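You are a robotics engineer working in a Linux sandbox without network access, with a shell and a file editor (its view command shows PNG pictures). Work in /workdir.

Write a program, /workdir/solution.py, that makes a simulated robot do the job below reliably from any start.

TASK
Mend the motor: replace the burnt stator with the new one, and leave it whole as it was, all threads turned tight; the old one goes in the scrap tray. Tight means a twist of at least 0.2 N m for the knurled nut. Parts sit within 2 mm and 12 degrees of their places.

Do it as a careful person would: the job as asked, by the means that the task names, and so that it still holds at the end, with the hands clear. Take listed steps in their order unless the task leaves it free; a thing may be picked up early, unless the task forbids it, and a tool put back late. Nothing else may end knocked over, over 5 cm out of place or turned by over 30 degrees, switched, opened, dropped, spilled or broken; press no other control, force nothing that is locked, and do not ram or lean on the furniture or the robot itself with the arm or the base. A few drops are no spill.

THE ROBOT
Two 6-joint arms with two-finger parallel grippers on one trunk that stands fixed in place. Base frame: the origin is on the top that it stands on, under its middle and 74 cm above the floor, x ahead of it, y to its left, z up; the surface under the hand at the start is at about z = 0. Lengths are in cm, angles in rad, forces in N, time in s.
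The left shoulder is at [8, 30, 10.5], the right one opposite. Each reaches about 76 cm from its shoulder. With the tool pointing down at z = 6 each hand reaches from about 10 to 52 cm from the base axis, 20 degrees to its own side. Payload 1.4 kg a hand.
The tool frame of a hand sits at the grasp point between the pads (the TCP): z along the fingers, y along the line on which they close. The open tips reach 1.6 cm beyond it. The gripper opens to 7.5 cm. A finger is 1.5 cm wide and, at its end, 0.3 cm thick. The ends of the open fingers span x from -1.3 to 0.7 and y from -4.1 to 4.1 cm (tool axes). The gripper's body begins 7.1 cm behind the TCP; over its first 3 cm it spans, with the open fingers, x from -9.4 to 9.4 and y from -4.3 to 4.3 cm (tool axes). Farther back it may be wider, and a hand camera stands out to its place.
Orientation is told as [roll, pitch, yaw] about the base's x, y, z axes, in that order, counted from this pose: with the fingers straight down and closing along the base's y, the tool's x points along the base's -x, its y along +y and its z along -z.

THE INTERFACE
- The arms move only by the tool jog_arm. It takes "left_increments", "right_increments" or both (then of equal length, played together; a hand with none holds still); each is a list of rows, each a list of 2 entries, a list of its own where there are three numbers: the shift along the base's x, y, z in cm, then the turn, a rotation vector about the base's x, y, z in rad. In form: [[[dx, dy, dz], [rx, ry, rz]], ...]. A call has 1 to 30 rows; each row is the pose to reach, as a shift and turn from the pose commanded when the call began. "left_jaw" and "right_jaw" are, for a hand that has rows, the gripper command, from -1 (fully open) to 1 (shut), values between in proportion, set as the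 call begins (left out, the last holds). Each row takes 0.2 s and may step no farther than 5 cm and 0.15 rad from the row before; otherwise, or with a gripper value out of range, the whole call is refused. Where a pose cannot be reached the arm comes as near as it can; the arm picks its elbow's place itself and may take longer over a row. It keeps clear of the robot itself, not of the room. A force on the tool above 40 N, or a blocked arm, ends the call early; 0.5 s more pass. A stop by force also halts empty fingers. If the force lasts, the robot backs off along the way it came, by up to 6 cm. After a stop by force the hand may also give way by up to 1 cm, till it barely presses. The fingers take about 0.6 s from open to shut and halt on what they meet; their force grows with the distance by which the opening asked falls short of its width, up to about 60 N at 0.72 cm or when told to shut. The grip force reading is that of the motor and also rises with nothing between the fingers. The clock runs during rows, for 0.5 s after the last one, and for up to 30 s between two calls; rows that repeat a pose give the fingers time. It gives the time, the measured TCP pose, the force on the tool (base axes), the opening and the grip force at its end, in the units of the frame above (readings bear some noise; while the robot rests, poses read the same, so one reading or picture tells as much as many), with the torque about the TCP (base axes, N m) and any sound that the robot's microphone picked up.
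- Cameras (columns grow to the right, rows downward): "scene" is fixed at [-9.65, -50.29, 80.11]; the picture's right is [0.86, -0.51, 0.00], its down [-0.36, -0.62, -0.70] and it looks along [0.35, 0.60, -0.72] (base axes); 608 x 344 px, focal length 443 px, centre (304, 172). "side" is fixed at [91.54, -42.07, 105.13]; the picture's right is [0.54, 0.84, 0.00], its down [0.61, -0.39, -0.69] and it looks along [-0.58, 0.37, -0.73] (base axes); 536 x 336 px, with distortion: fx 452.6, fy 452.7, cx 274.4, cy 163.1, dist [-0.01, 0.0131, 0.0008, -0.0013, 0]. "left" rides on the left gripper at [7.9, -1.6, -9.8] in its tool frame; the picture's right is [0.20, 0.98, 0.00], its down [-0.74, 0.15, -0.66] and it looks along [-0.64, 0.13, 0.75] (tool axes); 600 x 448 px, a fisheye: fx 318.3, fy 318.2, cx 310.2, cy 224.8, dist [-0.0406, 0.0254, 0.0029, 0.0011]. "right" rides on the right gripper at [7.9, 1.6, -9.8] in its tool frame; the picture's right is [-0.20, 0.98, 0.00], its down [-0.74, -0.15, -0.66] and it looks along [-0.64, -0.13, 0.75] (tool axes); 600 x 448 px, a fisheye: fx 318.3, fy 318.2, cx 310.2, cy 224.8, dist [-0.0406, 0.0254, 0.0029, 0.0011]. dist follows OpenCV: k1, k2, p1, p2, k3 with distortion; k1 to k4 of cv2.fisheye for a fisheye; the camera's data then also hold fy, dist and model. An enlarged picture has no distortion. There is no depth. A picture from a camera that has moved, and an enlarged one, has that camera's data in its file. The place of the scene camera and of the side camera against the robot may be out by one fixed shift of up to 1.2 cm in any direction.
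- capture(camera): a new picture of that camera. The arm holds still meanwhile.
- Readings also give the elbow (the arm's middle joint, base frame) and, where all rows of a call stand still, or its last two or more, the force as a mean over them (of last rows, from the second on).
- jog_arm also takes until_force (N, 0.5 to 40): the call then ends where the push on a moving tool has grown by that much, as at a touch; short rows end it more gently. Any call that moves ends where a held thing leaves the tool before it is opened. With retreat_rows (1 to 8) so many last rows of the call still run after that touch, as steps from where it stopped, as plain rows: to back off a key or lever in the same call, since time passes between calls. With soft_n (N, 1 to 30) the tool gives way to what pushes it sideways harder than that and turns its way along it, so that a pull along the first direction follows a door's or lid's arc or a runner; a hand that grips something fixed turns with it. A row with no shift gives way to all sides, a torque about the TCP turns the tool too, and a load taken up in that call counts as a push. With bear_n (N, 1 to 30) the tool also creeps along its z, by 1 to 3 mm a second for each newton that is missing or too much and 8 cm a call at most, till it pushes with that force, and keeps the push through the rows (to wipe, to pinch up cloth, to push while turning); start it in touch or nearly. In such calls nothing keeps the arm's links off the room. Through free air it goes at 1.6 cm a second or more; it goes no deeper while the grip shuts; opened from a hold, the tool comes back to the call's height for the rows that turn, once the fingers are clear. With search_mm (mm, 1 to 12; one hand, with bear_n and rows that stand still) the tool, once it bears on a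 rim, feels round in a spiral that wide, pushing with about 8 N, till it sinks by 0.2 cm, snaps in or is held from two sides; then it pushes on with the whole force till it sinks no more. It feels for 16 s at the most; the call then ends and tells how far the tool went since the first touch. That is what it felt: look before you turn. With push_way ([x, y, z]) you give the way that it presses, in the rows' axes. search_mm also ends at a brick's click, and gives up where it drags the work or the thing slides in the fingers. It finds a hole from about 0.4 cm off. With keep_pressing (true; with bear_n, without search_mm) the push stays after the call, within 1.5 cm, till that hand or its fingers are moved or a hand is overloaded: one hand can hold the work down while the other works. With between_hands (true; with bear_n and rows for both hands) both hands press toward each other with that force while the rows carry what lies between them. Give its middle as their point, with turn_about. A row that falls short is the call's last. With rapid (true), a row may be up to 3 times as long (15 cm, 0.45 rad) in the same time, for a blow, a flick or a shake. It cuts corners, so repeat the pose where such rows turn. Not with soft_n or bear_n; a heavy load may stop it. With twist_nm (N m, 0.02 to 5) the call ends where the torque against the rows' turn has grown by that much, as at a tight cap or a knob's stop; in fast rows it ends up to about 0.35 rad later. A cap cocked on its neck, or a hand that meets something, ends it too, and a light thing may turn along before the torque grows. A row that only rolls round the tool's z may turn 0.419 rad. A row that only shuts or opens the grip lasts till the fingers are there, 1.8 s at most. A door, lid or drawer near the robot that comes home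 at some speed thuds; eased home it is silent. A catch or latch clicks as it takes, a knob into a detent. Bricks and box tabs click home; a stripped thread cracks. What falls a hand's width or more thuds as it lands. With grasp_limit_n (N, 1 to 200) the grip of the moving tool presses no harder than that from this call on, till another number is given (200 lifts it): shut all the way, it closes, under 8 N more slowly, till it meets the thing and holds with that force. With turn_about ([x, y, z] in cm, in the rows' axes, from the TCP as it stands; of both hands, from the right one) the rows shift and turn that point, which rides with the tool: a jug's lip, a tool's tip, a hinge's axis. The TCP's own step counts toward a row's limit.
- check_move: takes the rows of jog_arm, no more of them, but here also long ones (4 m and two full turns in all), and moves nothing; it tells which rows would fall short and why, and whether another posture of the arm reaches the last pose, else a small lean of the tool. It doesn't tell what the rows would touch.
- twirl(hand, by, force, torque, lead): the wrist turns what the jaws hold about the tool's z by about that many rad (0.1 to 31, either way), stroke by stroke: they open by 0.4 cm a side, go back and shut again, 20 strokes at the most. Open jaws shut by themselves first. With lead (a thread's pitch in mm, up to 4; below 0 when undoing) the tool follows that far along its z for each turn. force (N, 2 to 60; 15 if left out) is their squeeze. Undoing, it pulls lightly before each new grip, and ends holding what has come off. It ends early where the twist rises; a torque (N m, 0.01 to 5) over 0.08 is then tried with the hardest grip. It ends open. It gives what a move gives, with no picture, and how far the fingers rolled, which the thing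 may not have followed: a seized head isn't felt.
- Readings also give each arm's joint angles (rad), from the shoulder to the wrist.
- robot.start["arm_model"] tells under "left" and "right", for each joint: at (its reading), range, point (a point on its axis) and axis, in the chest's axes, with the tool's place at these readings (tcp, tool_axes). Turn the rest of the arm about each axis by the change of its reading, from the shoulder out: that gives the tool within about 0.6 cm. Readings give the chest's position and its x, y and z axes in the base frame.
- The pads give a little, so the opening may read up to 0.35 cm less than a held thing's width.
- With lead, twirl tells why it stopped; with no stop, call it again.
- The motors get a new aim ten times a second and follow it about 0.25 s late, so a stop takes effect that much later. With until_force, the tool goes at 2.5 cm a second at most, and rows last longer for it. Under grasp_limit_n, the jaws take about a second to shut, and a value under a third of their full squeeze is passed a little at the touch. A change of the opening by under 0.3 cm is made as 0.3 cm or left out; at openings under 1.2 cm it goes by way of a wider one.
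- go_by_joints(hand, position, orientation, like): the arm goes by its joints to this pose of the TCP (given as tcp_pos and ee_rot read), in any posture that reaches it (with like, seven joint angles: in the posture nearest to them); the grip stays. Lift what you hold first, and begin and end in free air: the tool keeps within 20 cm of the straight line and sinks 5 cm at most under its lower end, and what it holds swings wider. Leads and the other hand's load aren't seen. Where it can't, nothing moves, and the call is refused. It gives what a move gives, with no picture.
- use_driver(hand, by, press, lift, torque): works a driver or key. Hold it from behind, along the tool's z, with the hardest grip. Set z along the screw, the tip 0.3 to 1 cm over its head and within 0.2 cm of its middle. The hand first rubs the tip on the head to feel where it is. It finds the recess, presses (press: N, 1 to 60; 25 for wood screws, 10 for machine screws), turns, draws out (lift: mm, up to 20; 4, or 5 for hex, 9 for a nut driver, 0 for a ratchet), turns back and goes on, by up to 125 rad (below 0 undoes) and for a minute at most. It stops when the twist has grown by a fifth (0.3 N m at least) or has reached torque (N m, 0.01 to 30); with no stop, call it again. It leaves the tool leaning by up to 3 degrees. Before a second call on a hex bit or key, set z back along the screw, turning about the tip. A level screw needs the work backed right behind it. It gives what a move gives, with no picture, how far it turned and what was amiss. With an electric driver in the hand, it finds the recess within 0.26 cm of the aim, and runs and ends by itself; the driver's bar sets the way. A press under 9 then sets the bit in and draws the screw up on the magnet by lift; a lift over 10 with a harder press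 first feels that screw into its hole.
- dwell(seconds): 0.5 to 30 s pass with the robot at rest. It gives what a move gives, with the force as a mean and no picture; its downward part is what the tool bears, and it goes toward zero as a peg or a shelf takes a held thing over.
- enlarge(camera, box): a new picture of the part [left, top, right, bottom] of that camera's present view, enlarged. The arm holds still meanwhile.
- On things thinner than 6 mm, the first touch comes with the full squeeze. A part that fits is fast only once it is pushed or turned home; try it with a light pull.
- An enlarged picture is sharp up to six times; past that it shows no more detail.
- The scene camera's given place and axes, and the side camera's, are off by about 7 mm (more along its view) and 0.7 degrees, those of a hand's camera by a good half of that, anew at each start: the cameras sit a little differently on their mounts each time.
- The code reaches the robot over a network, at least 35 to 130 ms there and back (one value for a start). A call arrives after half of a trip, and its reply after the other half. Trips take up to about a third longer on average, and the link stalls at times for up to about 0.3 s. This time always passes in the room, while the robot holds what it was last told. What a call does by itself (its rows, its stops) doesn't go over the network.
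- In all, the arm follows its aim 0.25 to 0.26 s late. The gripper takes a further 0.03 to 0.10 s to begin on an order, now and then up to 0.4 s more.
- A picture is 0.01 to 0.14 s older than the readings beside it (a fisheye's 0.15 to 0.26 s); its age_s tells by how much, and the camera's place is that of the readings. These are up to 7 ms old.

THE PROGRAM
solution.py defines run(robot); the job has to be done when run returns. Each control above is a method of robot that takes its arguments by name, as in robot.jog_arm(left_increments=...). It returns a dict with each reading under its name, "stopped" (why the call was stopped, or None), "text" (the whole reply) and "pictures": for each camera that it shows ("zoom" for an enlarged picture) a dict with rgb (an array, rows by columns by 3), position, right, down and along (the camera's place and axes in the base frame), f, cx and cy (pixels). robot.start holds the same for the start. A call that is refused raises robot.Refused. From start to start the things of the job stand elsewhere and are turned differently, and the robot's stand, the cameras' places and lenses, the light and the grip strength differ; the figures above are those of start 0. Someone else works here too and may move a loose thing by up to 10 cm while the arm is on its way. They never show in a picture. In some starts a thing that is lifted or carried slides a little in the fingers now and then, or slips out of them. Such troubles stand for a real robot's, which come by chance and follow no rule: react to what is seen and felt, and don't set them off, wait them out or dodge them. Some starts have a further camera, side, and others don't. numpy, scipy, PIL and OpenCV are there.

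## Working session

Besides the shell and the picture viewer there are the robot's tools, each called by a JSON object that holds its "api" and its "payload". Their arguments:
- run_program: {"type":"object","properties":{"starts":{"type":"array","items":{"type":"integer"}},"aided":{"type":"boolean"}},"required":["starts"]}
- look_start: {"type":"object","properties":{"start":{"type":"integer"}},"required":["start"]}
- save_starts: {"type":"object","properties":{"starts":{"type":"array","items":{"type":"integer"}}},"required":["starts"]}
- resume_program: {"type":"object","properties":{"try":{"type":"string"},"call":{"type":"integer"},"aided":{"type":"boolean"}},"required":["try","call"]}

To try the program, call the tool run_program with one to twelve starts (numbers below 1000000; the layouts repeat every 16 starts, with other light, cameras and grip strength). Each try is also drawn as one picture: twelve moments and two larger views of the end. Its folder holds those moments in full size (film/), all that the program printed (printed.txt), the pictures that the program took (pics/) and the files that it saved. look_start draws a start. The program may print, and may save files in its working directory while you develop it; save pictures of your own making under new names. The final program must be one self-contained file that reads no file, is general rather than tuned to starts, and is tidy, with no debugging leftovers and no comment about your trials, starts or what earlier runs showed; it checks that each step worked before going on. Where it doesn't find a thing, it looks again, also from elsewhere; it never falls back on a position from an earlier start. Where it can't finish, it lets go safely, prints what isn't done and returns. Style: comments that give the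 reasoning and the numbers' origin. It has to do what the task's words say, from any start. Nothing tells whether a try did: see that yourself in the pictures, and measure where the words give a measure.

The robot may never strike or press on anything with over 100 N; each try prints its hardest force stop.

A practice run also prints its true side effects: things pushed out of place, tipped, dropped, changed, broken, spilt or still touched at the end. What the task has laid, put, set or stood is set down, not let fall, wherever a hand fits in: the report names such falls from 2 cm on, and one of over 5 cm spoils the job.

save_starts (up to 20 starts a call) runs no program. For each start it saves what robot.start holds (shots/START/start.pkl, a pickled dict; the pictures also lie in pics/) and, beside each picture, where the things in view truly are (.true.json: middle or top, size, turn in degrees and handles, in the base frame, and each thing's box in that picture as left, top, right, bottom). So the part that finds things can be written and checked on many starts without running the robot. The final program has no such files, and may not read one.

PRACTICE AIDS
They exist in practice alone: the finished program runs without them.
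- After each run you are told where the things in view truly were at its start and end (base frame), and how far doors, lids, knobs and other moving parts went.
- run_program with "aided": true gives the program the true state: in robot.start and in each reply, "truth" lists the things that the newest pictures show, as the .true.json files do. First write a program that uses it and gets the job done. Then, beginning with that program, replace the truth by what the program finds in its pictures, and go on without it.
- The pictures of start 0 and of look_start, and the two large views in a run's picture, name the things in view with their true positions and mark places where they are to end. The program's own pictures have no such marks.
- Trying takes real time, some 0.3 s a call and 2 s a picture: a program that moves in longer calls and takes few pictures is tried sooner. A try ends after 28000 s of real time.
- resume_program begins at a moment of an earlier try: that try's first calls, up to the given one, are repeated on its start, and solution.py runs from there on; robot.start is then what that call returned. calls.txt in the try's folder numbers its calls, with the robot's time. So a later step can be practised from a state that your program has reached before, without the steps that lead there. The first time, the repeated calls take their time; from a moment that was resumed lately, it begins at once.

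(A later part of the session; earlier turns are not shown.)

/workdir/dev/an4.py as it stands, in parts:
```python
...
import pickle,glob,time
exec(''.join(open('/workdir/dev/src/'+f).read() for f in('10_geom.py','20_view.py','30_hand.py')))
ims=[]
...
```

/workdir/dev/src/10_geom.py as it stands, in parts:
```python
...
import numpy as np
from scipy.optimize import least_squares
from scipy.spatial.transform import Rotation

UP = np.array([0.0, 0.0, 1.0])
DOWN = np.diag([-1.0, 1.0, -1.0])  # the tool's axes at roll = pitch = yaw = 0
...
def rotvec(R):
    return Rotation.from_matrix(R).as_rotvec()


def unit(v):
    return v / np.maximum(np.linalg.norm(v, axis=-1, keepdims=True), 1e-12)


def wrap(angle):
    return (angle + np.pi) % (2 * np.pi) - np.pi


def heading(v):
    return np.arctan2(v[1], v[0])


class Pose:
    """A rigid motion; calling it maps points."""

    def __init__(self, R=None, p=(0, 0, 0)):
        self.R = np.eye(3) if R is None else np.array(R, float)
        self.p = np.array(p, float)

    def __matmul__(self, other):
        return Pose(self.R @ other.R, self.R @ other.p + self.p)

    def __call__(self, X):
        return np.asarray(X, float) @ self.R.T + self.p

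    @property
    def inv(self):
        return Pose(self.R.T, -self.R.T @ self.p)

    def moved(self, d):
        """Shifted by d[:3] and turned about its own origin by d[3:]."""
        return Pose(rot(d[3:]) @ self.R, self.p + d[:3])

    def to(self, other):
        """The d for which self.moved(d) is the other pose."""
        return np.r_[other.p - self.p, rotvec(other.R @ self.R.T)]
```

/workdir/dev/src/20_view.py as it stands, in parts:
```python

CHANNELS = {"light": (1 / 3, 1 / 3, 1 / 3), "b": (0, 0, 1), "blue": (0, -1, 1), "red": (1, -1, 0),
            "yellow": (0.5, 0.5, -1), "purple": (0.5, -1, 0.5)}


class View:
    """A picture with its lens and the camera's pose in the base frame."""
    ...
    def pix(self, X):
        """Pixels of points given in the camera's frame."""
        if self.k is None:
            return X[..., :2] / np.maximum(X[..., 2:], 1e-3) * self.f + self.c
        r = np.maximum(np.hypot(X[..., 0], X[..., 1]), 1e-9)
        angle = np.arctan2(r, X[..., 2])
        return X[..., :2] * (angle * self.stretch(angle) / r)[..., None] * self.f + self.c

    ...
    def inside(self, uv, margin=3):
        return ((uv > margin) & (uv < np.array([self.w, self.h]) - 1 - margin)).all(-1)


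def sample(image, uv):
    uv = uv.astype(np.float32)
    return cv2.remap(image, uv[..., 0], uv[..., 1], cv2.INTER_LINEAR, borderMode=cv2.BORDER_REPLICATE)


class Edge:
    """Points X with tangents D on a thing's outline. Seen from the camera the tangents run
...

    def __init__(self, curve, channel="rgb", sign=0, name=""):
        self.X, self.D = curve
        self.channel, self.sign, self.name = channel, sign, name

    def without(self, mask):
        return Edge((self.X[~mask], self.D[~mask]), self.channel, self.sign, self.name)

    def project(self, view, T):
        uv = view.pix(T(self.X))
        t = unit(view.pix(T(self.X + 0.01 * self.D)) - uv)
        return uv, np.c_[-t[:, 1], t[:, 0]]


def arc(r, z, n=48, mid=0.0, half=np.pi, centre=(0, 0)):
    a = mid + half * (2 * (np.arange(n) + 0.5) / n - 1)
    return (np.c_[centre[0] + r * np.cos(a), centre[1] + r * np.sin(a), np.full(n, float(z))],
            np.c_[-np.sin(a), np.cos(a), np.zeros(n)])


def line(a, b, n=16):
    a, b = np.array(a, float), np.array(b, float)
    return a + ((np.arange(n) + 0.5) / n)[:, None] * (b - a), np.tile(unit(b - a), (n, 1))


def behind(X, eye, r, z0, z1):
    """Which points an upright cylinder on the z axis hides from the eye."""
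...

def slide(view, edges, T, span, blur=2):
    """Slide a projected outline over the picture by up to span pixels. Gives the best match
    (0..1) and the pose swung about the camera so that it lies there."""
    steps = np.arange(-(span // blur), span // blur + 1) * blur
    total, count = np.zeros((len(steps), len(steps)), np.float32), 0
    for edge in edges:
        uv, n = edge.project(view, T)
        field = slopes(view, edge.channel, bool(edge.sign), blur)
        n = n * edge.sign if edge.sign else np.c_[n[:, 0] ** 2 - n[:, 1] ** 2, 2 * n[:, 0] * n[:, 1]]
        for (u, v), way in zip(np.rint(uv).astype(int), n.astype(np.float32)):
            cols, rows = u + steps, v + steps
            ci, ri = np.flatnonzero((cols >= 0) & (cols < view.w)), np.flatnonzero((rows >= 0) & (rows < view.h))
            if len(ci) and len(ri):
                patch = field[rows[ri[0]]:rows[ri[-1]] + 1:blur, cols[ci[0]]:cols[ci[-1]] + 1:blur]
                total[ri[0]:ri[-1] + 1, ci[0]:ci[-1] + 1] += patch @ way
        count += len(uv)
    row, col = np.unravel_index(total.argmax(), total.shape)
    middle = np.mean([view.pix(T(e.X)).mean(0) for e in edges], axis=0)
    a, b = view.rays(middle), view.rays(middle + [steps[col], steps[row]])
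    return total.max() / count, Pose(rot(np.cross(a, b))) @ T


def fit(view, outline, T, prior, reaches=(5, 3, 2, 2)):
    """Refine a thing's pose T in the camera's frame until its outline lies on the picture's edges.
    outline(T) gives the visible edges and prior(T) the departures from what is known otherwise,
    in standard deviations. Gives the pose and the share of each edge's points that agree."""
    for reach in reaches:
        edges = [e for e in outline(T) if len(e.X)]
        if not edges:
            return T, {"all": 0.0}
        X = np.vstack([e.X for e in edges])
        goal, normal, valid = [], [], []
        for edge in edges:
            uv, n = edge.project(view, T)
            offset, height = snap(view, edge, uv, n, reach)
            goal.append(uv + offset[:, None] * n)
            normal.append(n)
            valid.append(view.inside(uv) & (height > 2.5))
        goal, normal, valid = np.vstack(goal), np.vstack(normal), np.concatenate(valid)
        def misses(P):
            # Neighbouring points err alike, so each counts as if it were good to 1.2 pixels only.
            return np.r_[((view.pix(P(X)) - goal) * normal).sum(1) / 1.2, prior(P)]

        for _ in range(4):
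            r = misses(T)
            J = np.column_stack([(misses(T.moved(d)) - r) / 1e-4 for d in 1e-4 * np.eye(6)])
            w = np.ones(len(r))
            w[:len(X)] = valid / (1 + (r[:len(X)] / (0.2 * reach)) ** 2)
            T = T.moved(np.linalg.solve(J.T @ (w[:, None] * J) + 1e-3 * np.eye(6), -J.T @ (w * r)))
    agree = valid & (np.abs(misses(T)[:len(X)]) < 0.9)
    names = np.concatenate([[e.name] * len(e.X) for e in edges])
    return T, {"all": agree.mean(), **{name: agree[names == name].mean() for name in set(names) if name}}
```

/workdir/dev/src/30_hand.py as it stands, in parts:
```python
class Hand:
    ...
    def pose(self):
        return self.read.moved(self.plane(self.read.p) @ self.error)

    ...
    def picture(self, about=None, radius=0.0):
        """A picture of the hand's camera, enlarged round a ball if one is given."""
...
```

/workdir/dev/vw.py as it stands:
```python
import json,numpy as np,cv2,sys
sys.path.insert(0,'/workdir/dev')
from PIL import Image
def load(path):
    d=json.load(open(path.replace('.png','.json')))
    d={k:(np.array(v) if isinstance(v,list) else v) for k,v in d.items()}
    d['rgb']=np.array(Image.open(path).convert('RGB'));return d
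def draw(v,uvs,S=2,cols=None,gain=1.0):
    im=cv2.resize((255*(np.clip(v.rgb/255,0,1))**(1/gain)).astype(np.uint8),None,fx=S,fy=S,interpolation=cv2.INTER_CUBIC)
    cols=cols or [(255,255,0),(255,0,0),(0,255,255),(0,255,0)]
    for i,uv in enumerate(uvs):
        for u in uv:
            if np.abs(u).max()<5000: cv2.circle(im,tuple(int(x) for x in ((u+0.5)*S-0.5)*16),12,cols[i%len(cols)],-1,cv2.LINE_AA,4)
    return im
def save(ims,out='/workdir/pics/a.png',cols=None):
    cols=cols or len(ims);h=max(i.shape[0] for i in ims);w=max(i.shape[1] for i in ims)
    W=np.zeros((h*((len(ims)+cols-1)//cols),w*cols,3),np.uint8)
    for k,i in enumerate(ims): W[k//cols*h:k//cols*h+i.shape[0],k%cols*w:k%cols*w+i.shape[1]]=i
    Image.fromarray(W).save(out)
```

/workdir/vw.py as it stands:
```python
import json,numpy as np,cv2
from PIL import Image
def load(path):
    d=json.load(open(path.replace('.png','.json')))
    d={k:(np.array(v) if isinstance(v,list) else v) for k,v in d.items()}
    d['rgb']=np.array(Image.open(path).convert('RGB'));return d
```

View /workdir/pics/a.png

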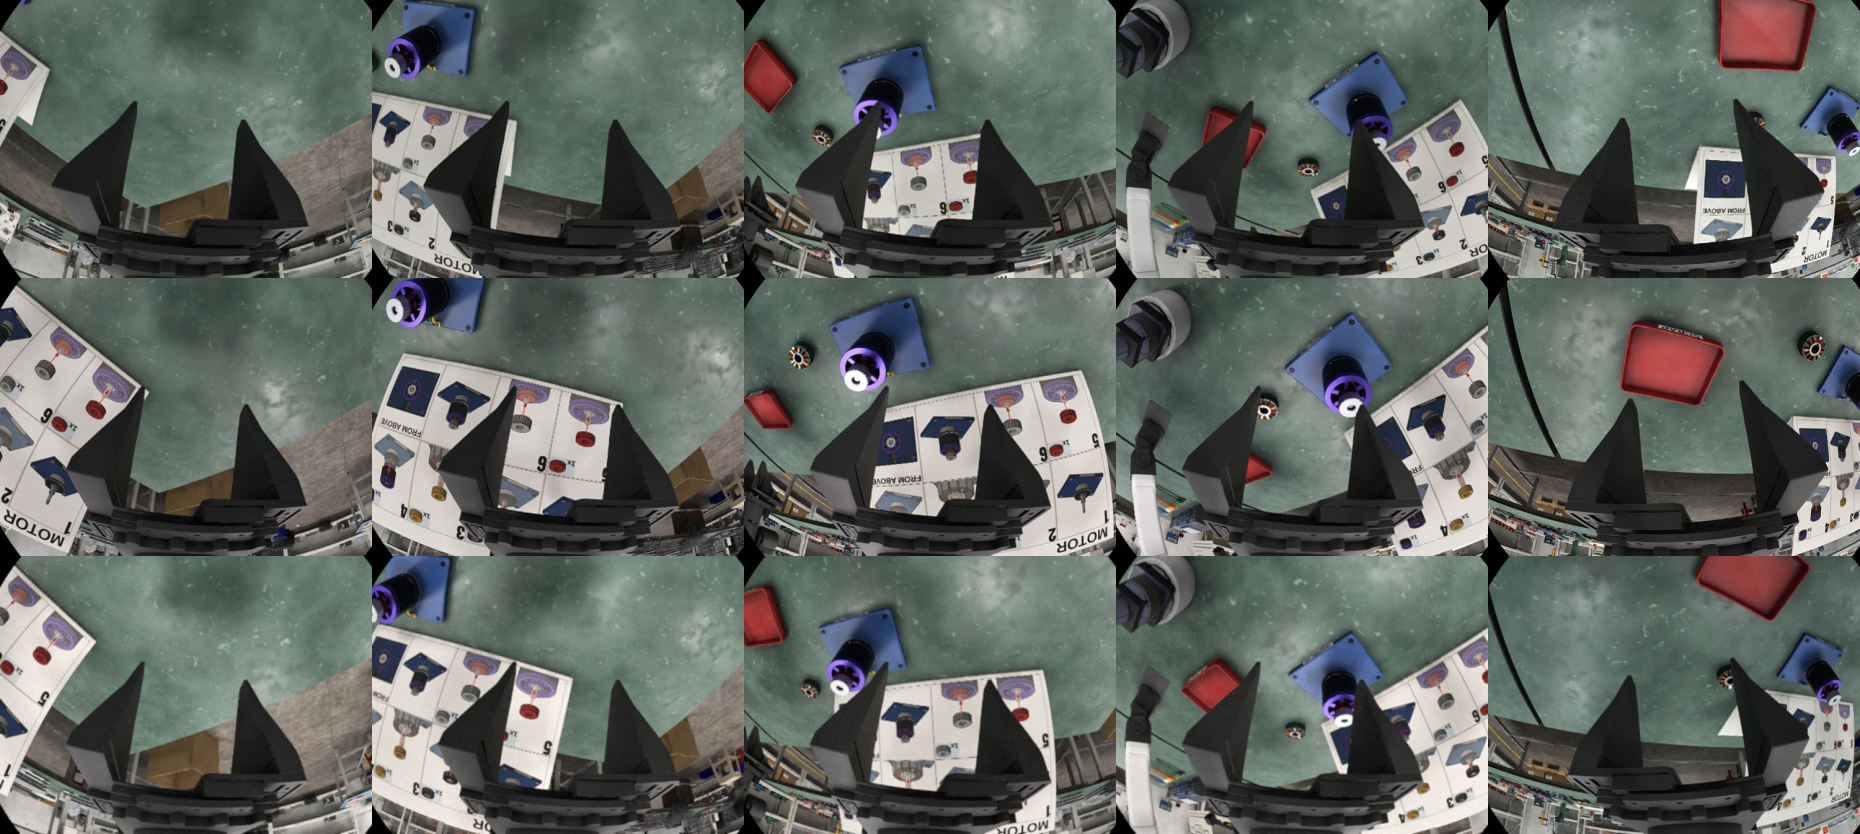

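```bash
cd /workdir/dev/src && python3 - <<'EOF'
s=open('20_view.py').read()
s=s.replace('''CHANNELS = {"light": (1 / 3, 1 / 3, 1 / 3), "b": (0, 0, 1), "blue": (0, -1, 1), "red": (1, -1, 0),
            "yellow": (0.5, 0.5, -1), "purple": (0.5, -1, 0.5)}
''','''CHANNELS = {"light": (1 / 3, 1 / 3, 1 / 3), "b": (0, 0, 1), "blue": (0, -1, 1), "red": (1, -1, 0)}


def tint(rgb):
    """Red and blue against green, as shares of the brightness."""
    return (rgb[..., [0, 2]] - rgb[..., 1:2]) / (rgb.mean(-1, keepdims=True) + 10)
''')
s=s.replace('''        return ((uv > margin) & (uv < np.array([self.w, self.h]) - 1 - margin)).all(-1)
''','''        return ((uv > margin) & (uv < np.array([self.w, self.h]) - 1 - margin)).all(-1)

    def colours(self, X):
        """Colours at a table of points given in the camera's frame; black outside the picture."""
        uv = self.pix(X)
        return sample(self.rgb, uv) * (self.inside(uv) & (X[..., 2] > 0))[..., None]
''')
s=s.replace('''    for edge in edges:
        uv, n = edge.project(view, T)
        field =''','''    edges = [e for e in edges if len(e.X)]
    for edge in edges:
        uv, n = edge.project(view, T)
        field =''')
s=s.replace("def slide(view, edges, T, span, blur=2):","def slide(view, edges, T, span, blur):")
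s=s.replace("def fit(view, outline, T, prior, reaches=(5, 3, 2, 2)):","def fit(view, outline, T, prior, reaches):")
s=s.replace('''    outline(T) gives the visible edges and prior(T) the departures from what is known otherwise,
    in standard deviations. Gives the pose and the share of each edge's points that agree."""''','''    outline(eye) gives the visible edges and prior(T) the departures from what is known otherwise,
    in standard deviations. Gives the pose and the share of the outline's points that agree."""''')
s=s.replace('''        edges = [e for e in outline(T) if len(e.X)]
        if not edges:
            return T, {"all": 0.0}
''','''        edges = [e for e in outline(T.inv.p) if len(e.X)]
''')
i=s.index("    agree = valid &")
s=s[:i]+'''    return T, np.mean(valid & (np.abs(misses(T)[:len(X)]) < 0.9))


def match(view, outline, guesses, spread, sigma, scales=(1.0,)):
    """Find a thing that lies within spread (cm) of a guess across the view, and at one of these
    multiples of its distance. sigma is the doubt of its place, its lean and its turn about z."""
    span = int(spread * view.f[0] / np.linalg.norm(guesses[0].p)) + 2
    blur = int(np.clip(span / 25, 1, 6))
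    ranked = []
    for guess in guesses:
        for scale in scales:
            T = Pose(guess.R, guess.p * scale)
            ranked.append(slide(view, outline(T.inv.p), T, span, blur) + (guess,))
    found = []
    for _, T, guess in sorted(ranked, key=lambda r: -r[0])[:4]:
        def prior(P):
            turn = rotvec(guess.R.T @ P.R)
            return np.r_[(P.p - guess.p) / sigma[0], turn[:2] / sigma[1], turn[2] / sigma[2]]

        found.append(fit(view, outline, T, prior, (2 * blur + 3, blur + 3, 3, 2, 2)))
    return max(found, key=lambda r: r[1])
'''
s=s.replace('''    def __init__(self, curve, channel="rgb", sign=0, name=""):
        self.X, self.D = curve
        self.channel, self.sign, self.name = channel, sign, name
''','''    def __init__(self, curve, channel="rgb", sign=0):
        self.X, self.D = curve
        self.channel, self.sign = channel, sign
''').replace("self.channel, self.sign, self.name)","self.channel, self.sign)")
open('20_view.py','w').write(s)
s=open('10_geom.py').read()
s=s.replace("from scipy.optimize import least_squares\n","")
s=s.replace('''def unit(v):''','''def spin(angle):
    c, s = np.cos(angle), np.sin(angle)
    return np.array([[c, -s, 0], [s, c, 0], [0, 0, 1.0]])


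def unit(v):''')
s=s.replace('''class Pose:''','''def apart(a, b):
    """Distance on the table."""
    return np.linalg.norm(np.asarray(a)[..., :2] - np.asarray(b)[..., :2], axis=-1)


class Pose:''')
s=s.replace('''    def moved(self, d):''','''    @property
    def yaw(self):
        return wrap(heading(self.R[:, 1]) - np.pi / 2)

    @property
    def lean(self):
        return np.arccos(np.clip(self.R[2, 2], -1, 1))

    def upright(self):
        return Pose(spin(self.yaw), self.p)

    def raised(self, dz):
        return Pose(self.R, self.p + UP * dz)

    def moved(self, d):''')
open('10_geom.py','w').write(s)
EOF
cat > 25_models.py <<'EOF'


# ---- What the things look like. All sizes (cm) were measured on enlarged pictures. ----

TIP = 10.0  # height of the shaft's tip
PLATE = np.array([5.5, 6.5, 1.2])  # half length, half width and height of the motor's plate
FINGER = 1.6  # the fingertips lie this far beyond the TCP


def plate_outline(eye):
    """The blue plate's four screws and those sides whose silhouette is their chamfer."""
    edges = [Edge(arc(0.425, 1.3, 12, centre=(4.6 * i, 5.6 * j)), "b", 1) for i in (-1, 1) for j in (-1, 1)]
    for k in range(4):
        n, half = spin(k * np.pi / 2)[:, 0], PLATE[k % 2]
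        along = np.cross(UP, n) * (PLATE[1 - k % 2] - 0.5)
        out, z = max([(half - 0.15, 1.2), (half, 1.05), (half, 0.15)],
                     key=lambda corner: (corner[0] - eye @ n) / (eye[2] - corner[1]))
        if z > 1:
            edges.append(Edge(line(n * out - along + UP * z, n * out + along + UP * z, 24), "blue", -1))
    return [e.without(behind(e.X, eye, 3.0, 1.2, 8.4) | behind(e.X, eye, 1.5, 1.2, 10.6)) for e in edges]


def motor_outline(eye):
    """The whole motor: the plate, the nut's far rim and the inner rim of the bell's top."""
    near = heading(eye)
    return plate_outline(eye) + [Edge(arc(1.36, 10.5, 16, near + np.pi, 1.4)),
                                 Edge(arc(2.18, 8.3, 16, near, 1.2), "light", 1)]


def finger_outline(opening, eye):
    """Outer edge and rounded end of both fingers, in the tool's frame."""
    edges = []
    for s in (-1, 1):
        a, b = (0.60, s * (opening / 2 + 0.562), 0.07), (0.585, s * (opening / 2 + 0.367), 1.22)
        edges.append(Edge(line(b, a) if s < 0 else line(a, b), "light", 1))
        centre = np.array([0.50, s * (opening / 2 + 0.176), 1.445])
        ray = unit(centre - eye)
        side = unit(np.array([0, 1.0, 0]) - ray * ray[1])
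        tip = np.cross(side, ray)
        tip *= np.sign(tip[2])
        t = s * np.linspace(-0.2, 0.9, 8)[:, None]
        edges.append(Edge((centre + 0.16 * (np.cos(t) * tip + np.sin(t) * side), np.sin(t) * tip - np.cos(t) * side),
                          "light", 1))
    return edges


class Part:
    """A round part. Its frame lies in the middle of its underside, z along the hole."""

    def __init__(self, name, radius, height, seat, grip, arcs, face, colour, gates=(TIP,)):
        self.name, self.radius, self.height = name, radius, height
        self.seat = seat  # height of its underside in the whole motor
        self.grip = grip  # height of the fingertips over its underside
        self.arcs = arcs  # edges: radius, height, middle (0 = towards the eye) and half span
        self.face = face  # inner and outer radius of its plainest ring, seen from above
        self.colour = colour  # a radius on its top, and a test for the tint there
        self.gates = gates  # heights of its underside at which a hole has to find a peg
        self.place = None  # where it was last seen or left
        self.home = None  # where it belongs

    def outline(self, eye):
        near = heading(eye)
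        return [Edge(arc(r, z, int(8 + 8 * half), near + mid, half)) for r, z, mid, half in self.arcs]

    def coloured(self, view, T):
        radius, test = self.colour
        return test(*np.median(tint(view.colours(T(arc(radius, self.height - 0.1)[0])[None]))[0], axis=0))

    def find(self, view, guesses, spread, sigma, scales):
        """Pose in the camera's frame, and how well the outline agrees."""
        T, agreement = match(view, self.outline, guesses, spread, sigma, scales)
        return T, agreement * self.coloured(view, T)


class Stator(Part):
    """Twelve pole shoes round a steel hub. Its x axis points to the keyway and the white dot."""

    def __init__(self, name, test):
        # The bore first passes the shaft's tip, then the tube whose top is at 6.45.
        super().__init__(name, 2.4, 2.2, 4.3, 0.45, [], (0.8, 1.17), (1.65, test), (TIP, 6.45))

    def outline(self, eye):
        return [Edge(arc(1.17, 2.2, 40), "light", -1), Edge(arc(0.8, 2.2, 30), "light", 1)]

    def keyed_outline(self, eye):
        edges = [Edge(arc(1.17, 2.2, 40), "light", -1), Edge(arc(0.8, 2.2, 30, np.pi, 2.6), "light", 1),
                 Edge(arc(0.24, 2.19, 10, heading(eye) + np.pi, 1.8, (2.045, 0)), "light", -1)]
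        for R in map(spin, np.arange(12) * np.pi / 6):
            if R[:, 0] @ unit(eye * [1, 1, 0]) > 0.5:
                edges += [Edge(line(R @ [2.33, -0.4, z], R @ [2.33, 0.4, z], 6)) for z in (0.245, 1.9)]
        return edges

    def find(self, view, guesses, spread, sigma, scales):
        T, agreement = super().find(view, guesses, spread, sigma, scales)
        # The key's side is where the dot is white all over and the hub, at the keyway, is dark.
        dot = view.colours(T(np.array([arc(2.045, 2.19, 180, np.pi, centre=c)[0] for c in arc(0.14, 0, 6)[0]])))
        keyway = view.colours(T(arc(0.93, 2.2, 180, np.pi)[0][None]))[0].mean(1)
        sign = np.sort(dot.min(2), axis=0)[:3].mean(0) - 0.5 * keyway
        first = T @ Pose(spin((sign.argmax() + 0.5) * np.pi / 90))

        def prior(P):
            return np.r_[(P.p - first.p) / 0.3, rotvec(first.R.T @ P.R) / [sigma[1], sigma[1], 0.1]]

        T, keyed = fit(view, self.keyed_outline, first, prior, (6, 4, 3, 2, 2))
        return T, min(agreement, keyed)


def ring(name, radius, height, seat, hole, chamfer, test):
    """A plain ring; its outer edges are broken by 0.05."""
    arcs = [(radius - 0.05, height, 0, 1.4), (radius - 0.05, height, np.pi, 1.3), (radius, 0.04, 0, 1.1),
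            (hole + chamfer, height, 0, np.pi), (hole, height - chamfer, 0, np.pi)]
    return Part(name, radius, height, seat, 0.25, arcs, (hole + chamfer / 2, radius - 0.03), (0.85, test))


def make_parts():
    nut = ring("nut", 1.4, 1.3, 9.2, 0.44, 0.1, lambda red, blue: max(abs(red), abs(blue)) < 0.35)
    collar = ring("collar", 1.302, 0.9, 8.3, 0.426, 0.082, lambda red, blue: red > 0.6)
    spacer = ring("spacer", 1.053, 1.0, 6.5, 0.426, 0.082, lambda red, blue: red < 0.6 and blue < 0)
    # The bell's bearing meets the tip, and its can the stator, when its rim is at about 6.6.
    bell = Part("bell", 2.9, 4.3, 4.0, 1.3,
                [(2.855, 4.3, 0, 1.4), (2.855, 4.3, np.pi, 1.2), (2.18, 4.3, 0, 1.4), (2.18, 4.3, np.pi, 1.2),
                 (2.905, 3.545, 0, 1.0), (2.905, 0.035, 0, 1.0), (1.2, 4.3, np.pi, 1.3), (0.75, 4.3, 0, np.pi)],
                (2.18, 2.87), (2.5, lambda red, blue: blue > 0.4), (TIP, 6.6))
    burnt = Stator("burnt stator", lambda red, blue: red < 0.35)
    new = Stator("new stator", lambda red, blue: red >= 0.35)
    return nut, collar, bell, spacer, burnt, new
EOF
cat > 27_bench.py <<'EOF'


# ---- The table from above ----

CELL = 0.2
GRID = np.stack(np.meshgrid(np.arange(0, 66, CELL), np.arange(-50, 66, CELL), [0.0], indexing="ij"), -1)[:, :, 0]


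def overhead(view, z):
    """The picture as a map of the level z: what lies at that height shows in its true shape."""
    return view.colours(view.pose.inv(GRID + UP * z))


def offsets(radius):
    steps = np.arange(-int(radius / CELL), int(radius / CELL) + 1) * CELL
    return np.stack(np.meshgrid(steps, steps, indexing="ij"), -1)


def average(image, mask):
    return cv2.filter2D(image.astype(np.float32), -1, (mask / mask.sum()).astype(np.float32))


def peaks(score, least, gap):
    """Cells that score best within gap, best first."""
    size = 2 * int(gap / CELL) + 1
    cells = np.argwhere((score > least) & (score == cv2.dilate(score, np.ones((size, size)))))
    return sorted(map(tuple, cells), key=lambda cell: -score[cell])


def rectangles(mask, half, z):
    """Scores and poses of rectangles with these half sides that are set along the inside of their
    rim and clear just outside it."""
    scores, yaws = [], np.arange(18) * np.pi / 18
    for yaw in yaws:
        out = (np.abs(offsets(np.hypot(*half) + 3) @ spin(yaw)[:2, :2]) - half).max(-1)
        inner, outer = (out < 0) & (out > -2.5), (out > 0) & (out < 2)
        kernel = inner / inner.sum() - outer / outer.sum()
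        scores.append(cv2.filter2D(mask.astype(np.float32), -1, kernel.astype(np.float32)))
    best, way = np.max(scores, axis=0), np.argmax(scores, axis=0)
    return [(best[c], Pose(spin(yaws[way[c]]), GRID[c] + UP * z)) for c in peaks(best, 0.35, 6)]


def plates_in(view):
    red, blue = np.moveaxis(tint(overhead(view, PLATE[2])), -1, 0)
    return rectangles((blue > 0.15) & (red < 0), PLATE[:2], 0)


def trays_in(view):
    red, blue = np.moveaxis(tint(overhead(view, TRAY[2] - 0.5)), -1, 0)
    return rectangles((red > 0.5) & (blue > -0.25), TRAY[:2], 0)


def parts_in(view, part, z=0.0):
    """Scores and places of rings like the part's face, for a part that stands on the level z."""
    image = overhead(view, z + part.height)
    gx, gy = cv2.Sobel(image, -1, 0, 1, scale=1 / 8), cv2.Sobel(image, -1, 1, 0, scale=1 / 8)
    strength = (gx * gx + gy * gy).mean(2) + 15
    fields = (gx * gx - gy * gy).mean(2) / strength, (2 * gx * gy).mean(2) / strength
    xy = offsets(part.radius + 0.5)
    r, angle = np.linalg.norm(xy, axis=-1), np.arctan2(xy[..., 1], xy[..., 0])
    rims = []
    for radius in part.face:
        band = np.exp(-0.5 * ((r - radius) / 0.12) ** 2)
        rims.append(sum(cv2.filter2D(field, -1, (band * way / band.sum()).astype(np.float32))
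                        for field, way in zip(fields, (np.cos(2 * angle), np.sin(2 * angle)))))
    score = np.minimum(*rims)
    found = [(score[c], Pose(None, GRID[c] + UP * z)) for c in peaks(score, 0.3, 2)]
    return [(s, place) for s, place in found if part.coloured(view, view.pose.inv @ place)]
EOF
sed -i 's|^FINGER = 1.6|TRAY = np.array([6.5, 5.5, 2.2])  # the same of the scrap tray, whose floor is 0.4 thick\nFINGER = 1.6|' 25_models.py
cd .. && cat > lib.py <<'EOF'
from vw import *
import pickle,glob,time,re
exec(''.join(open(f).read() for f in sorted(glob.glob('/workdir/dev/src/[1-3]*.py'))))
np.set_printoptions(suppress=True,linewidth=200,precision=2)
def tool(r,s): return Pose(Rotation.from_euler('xyz',r[s+'_ee_rot']).as_matrix()@DOWN,r[s+'_tcp_pos'])
def tr(r,name):
    return next((t for t in r.get('truth',[]) if name in t['name']),None)
EOF
cat > an5.py <<'EOF'
from lib import *
out={}
for f in sorted(glob.glob('/workdir/runs/010_*/data.pkl')):
    d=pickle.load(open(f,'rb'));t=tr(d['start'],'nut');M=Pose(spin(np.radians(t['yaw']+90)),[*t['centre'][:2],0]);print(f[14:26])
    for side in('left','right'):
        _,r,pic=d[side][0];v=View(pic);T0=v.pose.inv@tool(r,side);op=r[side+'_opening']
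        Mt,q=match(v,lambda e:finger_outline(op,e),[T0],1.3,(0.5,0.006,0.006),np.arange(0.91,1.095,0.01))
        s=f'  {side} mount {(Mt.inv.p-T0.inv.p)} {q:.2f}'
        for tag,r,pic in d[side][1:]:
            v=View(pic);rd=tool(r,side);v.pose=rd@Mt.inv;t0=time.time()
            for sc,P in plates_in(v)[:3]:
                T,q=match(v,motor_outline,[v.pose.inv@P@Pose(spin(y)) for y in np.arange(-0.12,0.121,0.04)],2.0,(3,.15,.15),(0.94,0.97,1,1.03,1.06))
                s+=f'\n     {tag} {sc:.2f} {P.p[:2]} {P.yaw:.2f} q{q:.2f}'
                if q>0.45:
                    W=v.pose@T;flip=Pose(spin(np.pi*(abs(wrap(W.yaw-M.yaw))>1.57)));e=rd.to(M@(T@flip).inv@Mt);s+=f' e {e[:3]} {np.degrees(e[3:])}'
        print(s)
EOF
time python3 an5.py | cut -c1-130 | head -90
```

```text
010_start100
  left mount [-0.2   0.2  -0.04] 1.00
     0.15 0.76 [30.8 13.6] 0.00 q0.96 e [-0.23  0.08 -0.02] [-0.74  0.03  0.53]
     -0.4 0.76 [31. 13.] 0.00 q0.82 e [-0.2   0.19 -0.02] [0.03 0.14 0.51]
     -0.95 0.81 [30.6 12.4] 0.00 q0.88 e [-0.03  0.34 -0.16] [ 0.79 -0.13  0.46]
  right mount [-0.57  0.03  0.38] 1.00
     0.15 0.49 [57.  -1.4] 1.92 q0.33
     -0.4 0.72 [31.4 11.8] 0.00 q0.81 e [0.13 0.12 0.07] [-0.44 -1.91  2.08]
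     -0.4 0.57 [56.  -3.8] 1.92 q0.42
     -0.4 0.48 [64.2 -0.8] 1.92 q0.50 e [ 5.4  -7.13 -0.67] [-0.25 -5.9  63.31]
     -0.95 0.64 [31.  10.6] 2.97 q0.70 e [ 0.11  0.41 -0.04] [ 0.32 -1.93  2.15]
010_start101
  left mount [-0.12  0.03  0.59] 1.00
     0.7 0.38 [37.8 19.6] 0.00 q0.33
     0.15 0.76 [37.  18.4] 0.00 q0.95 e [-0.22  0.2  -0.07] [ 0.36  0.16 -3.47]
     0.15 0.45 [58.   5.2] 1.22 q0.47 e [17.59 27.26  7.88] [ 10.22   0.9  -63.41]
     -0.4 0.79 [35.6 18. ] 0.00 q0.94 e [ 0.05  0.3  -0.12] [ 1.21 -0.3  -3.37]
     -0.4 0.55 [57.6  6.6] 1.40 q0.48 e [10.85 36.39 -0.92] [  0.99  -3.66 -69.08]
     -0.95 0.76 [34.8 18.2] 0.00 q0.96 e [ 0.35  0.39 -0.26] [ 1.47 -1.1  -3.53]
     -0.95 0.35 [56.6 17.8] 2.97 q0.46 e [-14.94 -10.15  -1.37] [-1.24 -1.49 17.18]
  right mount [ 0.1  -0.09 -0.3 ] 1.00
     -0.4 0.70 [35.4 14.6] 0.00 q0.94 e [0.08 0.44 0.02] [ 1.44 -0.99  0.97]
     -0.95 0.69 [35.6 15.2] 0.00 q0.91 e [-0.39  0.71 -0.26] [ 1.6  -0.51  0.54]
     -0.95 0.35 [54.4 14.4] 0.52 q0.36
010_start102
  left mount [ 0.71  0.23 -0.68] 1.00
     0.7 0.40 [37.2 19.6] 0.00 q0.37
     0.15 0.77 [36.8 18.2] 0.00 q0.99 e [-0.27  0.08 -0.05] [ 0.2   0.7  -1.87]
     0.15 0.46 [64.8  3.8] 1.57 q0.48 e [38.61 24.17  0.27] [  2.38   2.39 -88.07]
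     -0.4 0.82 [36.  17.6] 0.00 q0.99 e [ 0.01  0.33 -0.06] [ 1.44  0.2  -1.72]
     -0.4 0.53 [63.2  4.4] 1.57 q0.42
     -0.4 0.48 [65.8 17.6] 1.57 q0.35
     -0.95 0.80 [34.8 17.6] 0.00 q0.97 e [ 0.4   0.4  -0.22] [ 2.03 -0.85 -1.81]
  right mount [ 0.14 -0.16 -0.  ] 1.00
     -0.4 0.76 [39.8 19.6] 1.57 q0.71 e [-28.56  49.01   0.01] [ -5.13   2.38 -87.59]
     -0.95 0.72 [38.8 19.6] 1.40 q0.64 e [-15.96  42.72  -0.15] [ -6.59   1.83 -79.5 ]
     -0.95 0.46 [65.6 13.4] 2.62 q0.30
010_start103
  left mount [ 0.28  0.03 -0.06] 1.00
     0.15 0.72 [37.2  9. ] 0.00 q0.90 e [-0.13  0.16 -0.01] [-0.49  0.29 -3.11]
     0.15 0.44 [63.6 -0.6] 1.22 q0.49 e [16.21 24.35  0.4 ] [  1.55  -8.   -57.91]
     0.15 0.36 [55.6 12. ] 2.79 q0.41
     -0.4 0.73 [36.6  8.6] 0.00 q0.70 e [0.06 0.16 0.16] [ 0.44  0.55 -3.07]
     -0.4 0.51 [56.2  3.4] 1.40 q0.39
     -0.4 0.49 [63.2  1.2] 1.22 q0.46 e [20.71 23.94 -0.67] [  2.91   3.54 -78.47]
     -0.95 0.78 [35.8  8.6] 0.00 q0.70 e [0.33 0.25 0.06] [ 0.81  0.29 -3.1 ]
     -0.95 0.42 [55.4 14.4] 2.97 q0.46 e [-13.56 -19.44  -2.37] [ 3.09 -1.44 20.25]
  right mount [ 0.05 -0.29  0.89] 1.00
     -0.4 0.71 [34.   7.6] 0.00 q0.93 e [ 0.1   0.22 -0.03] [-1.13 -2.62 -2.17]
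     -0.95 0.69 [33.8  6.8] 0.00 q0.90 e [-0.12  0.49 -0.18] [ 0.11 -3.13 -1.96]
     -0.95 0.45 [56.4 13. ] 2.09 q0.61 e [ 13.09 -33.12   4.63] [-7.64 -9.91 55.25]
010_start104
  left mount [-0.17 -0.12  0.03] 1.00
     0.15 0.37 [44.6  2.8] 2.62 q0.28
     -0.4 0.68 [25.2  9.6] 0.00 q0.96 e [-0.33 -0.36  0.09] [-2.49 -2.55  1.09]
     -0.95 0.72 [26.2  9.6] 0.00 q1.00 e [-0.84 -0.75 -0.11] [-2.75 -1.24  1.31]
     -0.95 0.39 [47.2 -2.6] 1.05 q0.33
  right mount [-0.25  0.48  0.27] 1.00
     -0.4 0.72 [25.8  7.2] 0.00 q0.61 e [-0.04  0.16 -0.  ] [-0.51 -1.66  0.67]
     -0.95 0.44 [50.6 11.8] 0.17 q0.53 e [-24.3   -4.98   2.7 ] [0.56 4.78 0.17]
     -0.95 0.40 [25.8  7. ] 0.00 q0.55 e [ 0.04  0.22 -0.33] [ 0.08 -1.88  1.22]
010_start106
  left mount [ 0.59 -0.44 -0.31] 0.96
     0.15 0.50 [48.8  5.6] 1.22 q0.42
     0.15 0.36 [25.8 15.2] 1.57 q0.62 e [-21.88 -18.24  -1.51] [-2.75 -6.17 86.25]
     -0.4 0.71 [26.8 12.4] 0.00 q0.97 e [-0.07  0.55  0.03] [ 0.74  2.72 -0.49]
     -0.4 0.39 [49.4  6. ] 1.40 q0.32
     -0.95 0.72 [26.  11.4] 0.00 q0.93 e [ 0.42  0.94 -0.15] [ 2.83  1.75 -0.52]
     -0.95 0.38 [49.2 13.4] 1.57 q0.41
  right mount [-0.19 -0.52  0.19] 1.00
     -0.4 0.56 [25.6 12. ] 0.00 q0.45 e [-0.15 -0.16 -0.08] [ 0.14  2.   -1.98]
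     -0.4 0.47 [47.4 32. ] 2.62 q0.44
     -0.95 0.53 [56.2 27.4] 2.27 q0.51 e [  8.61 -27.86  -2.24] [ 0.59 -2.72 45.52]
     -0.95 0.41 [26.6 14.6] 0.00 q0.38
010_start107
  left mount [-0.   -0.05  0.22] 1.00
     0.7 0.37 [54.8 27. ] 2.97 q0.22
     0.15 0.66 [34.6 19.2] 0.00 q0.98 e [-0.21  0.12  0.14] [-1.78 -4.   -1.41]
     -0.4 0.74 [35.  19.8] 0.00 q0.95 e [-0.34 -0.61  0.13] [-3.08 -2.53 -1.64]
     -0.4 0.74 [35. 20.] 0.00 q0.95 e [-0.35 -0.63  0.13] [-3.02 -2.53 -1.62]
     -0.4 0.43 [56.8 21.8] 1.75 q0.43
     -0.95 0.80 [36.4 20.6] 0.00 q0.99 e [-0.79 -1.1  -0.03] [-3.49 -0.67 -1.61]
     -0.95 0.63 [60.4 24.4] 1.75 q0.51 e [ 28.13 -36.78   2.75] [-5.95  2.78 88.78]
  right mount [ 0.45 -0.08 -0.28] 1.00
     -0.4 0.76 [35.2 16.6] 0.00 q0.93 e [0.18 0.13 0.01] [-0.02 -0.51 -0.37]
     -0.4 0.41 [65.2 36.4] 2.44 q0.50 e [ 12.29 -35.11 -20.14] [ 13.88 -17.    36.12]
     -0.95 0.69 [35.8 17.2] 2.97 q0.73 e [-0.07  0.07  0.03] [-0.34 -0.55 -0.58]
     -0.95 0.47 [65.2 33.8] 2.27 q0.50 e [ 23.01 -28.49  10.66] [-10.21   5.18  50.32]
     -0.95 0.40 [60.  40.4] 0.70 q0.54 e [-35.79  11.     3.35] [ -3.72   3.82 -32.26]
010_start108
real	0m43.453s
user	0m43.171s
sys	0m0.574s
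```

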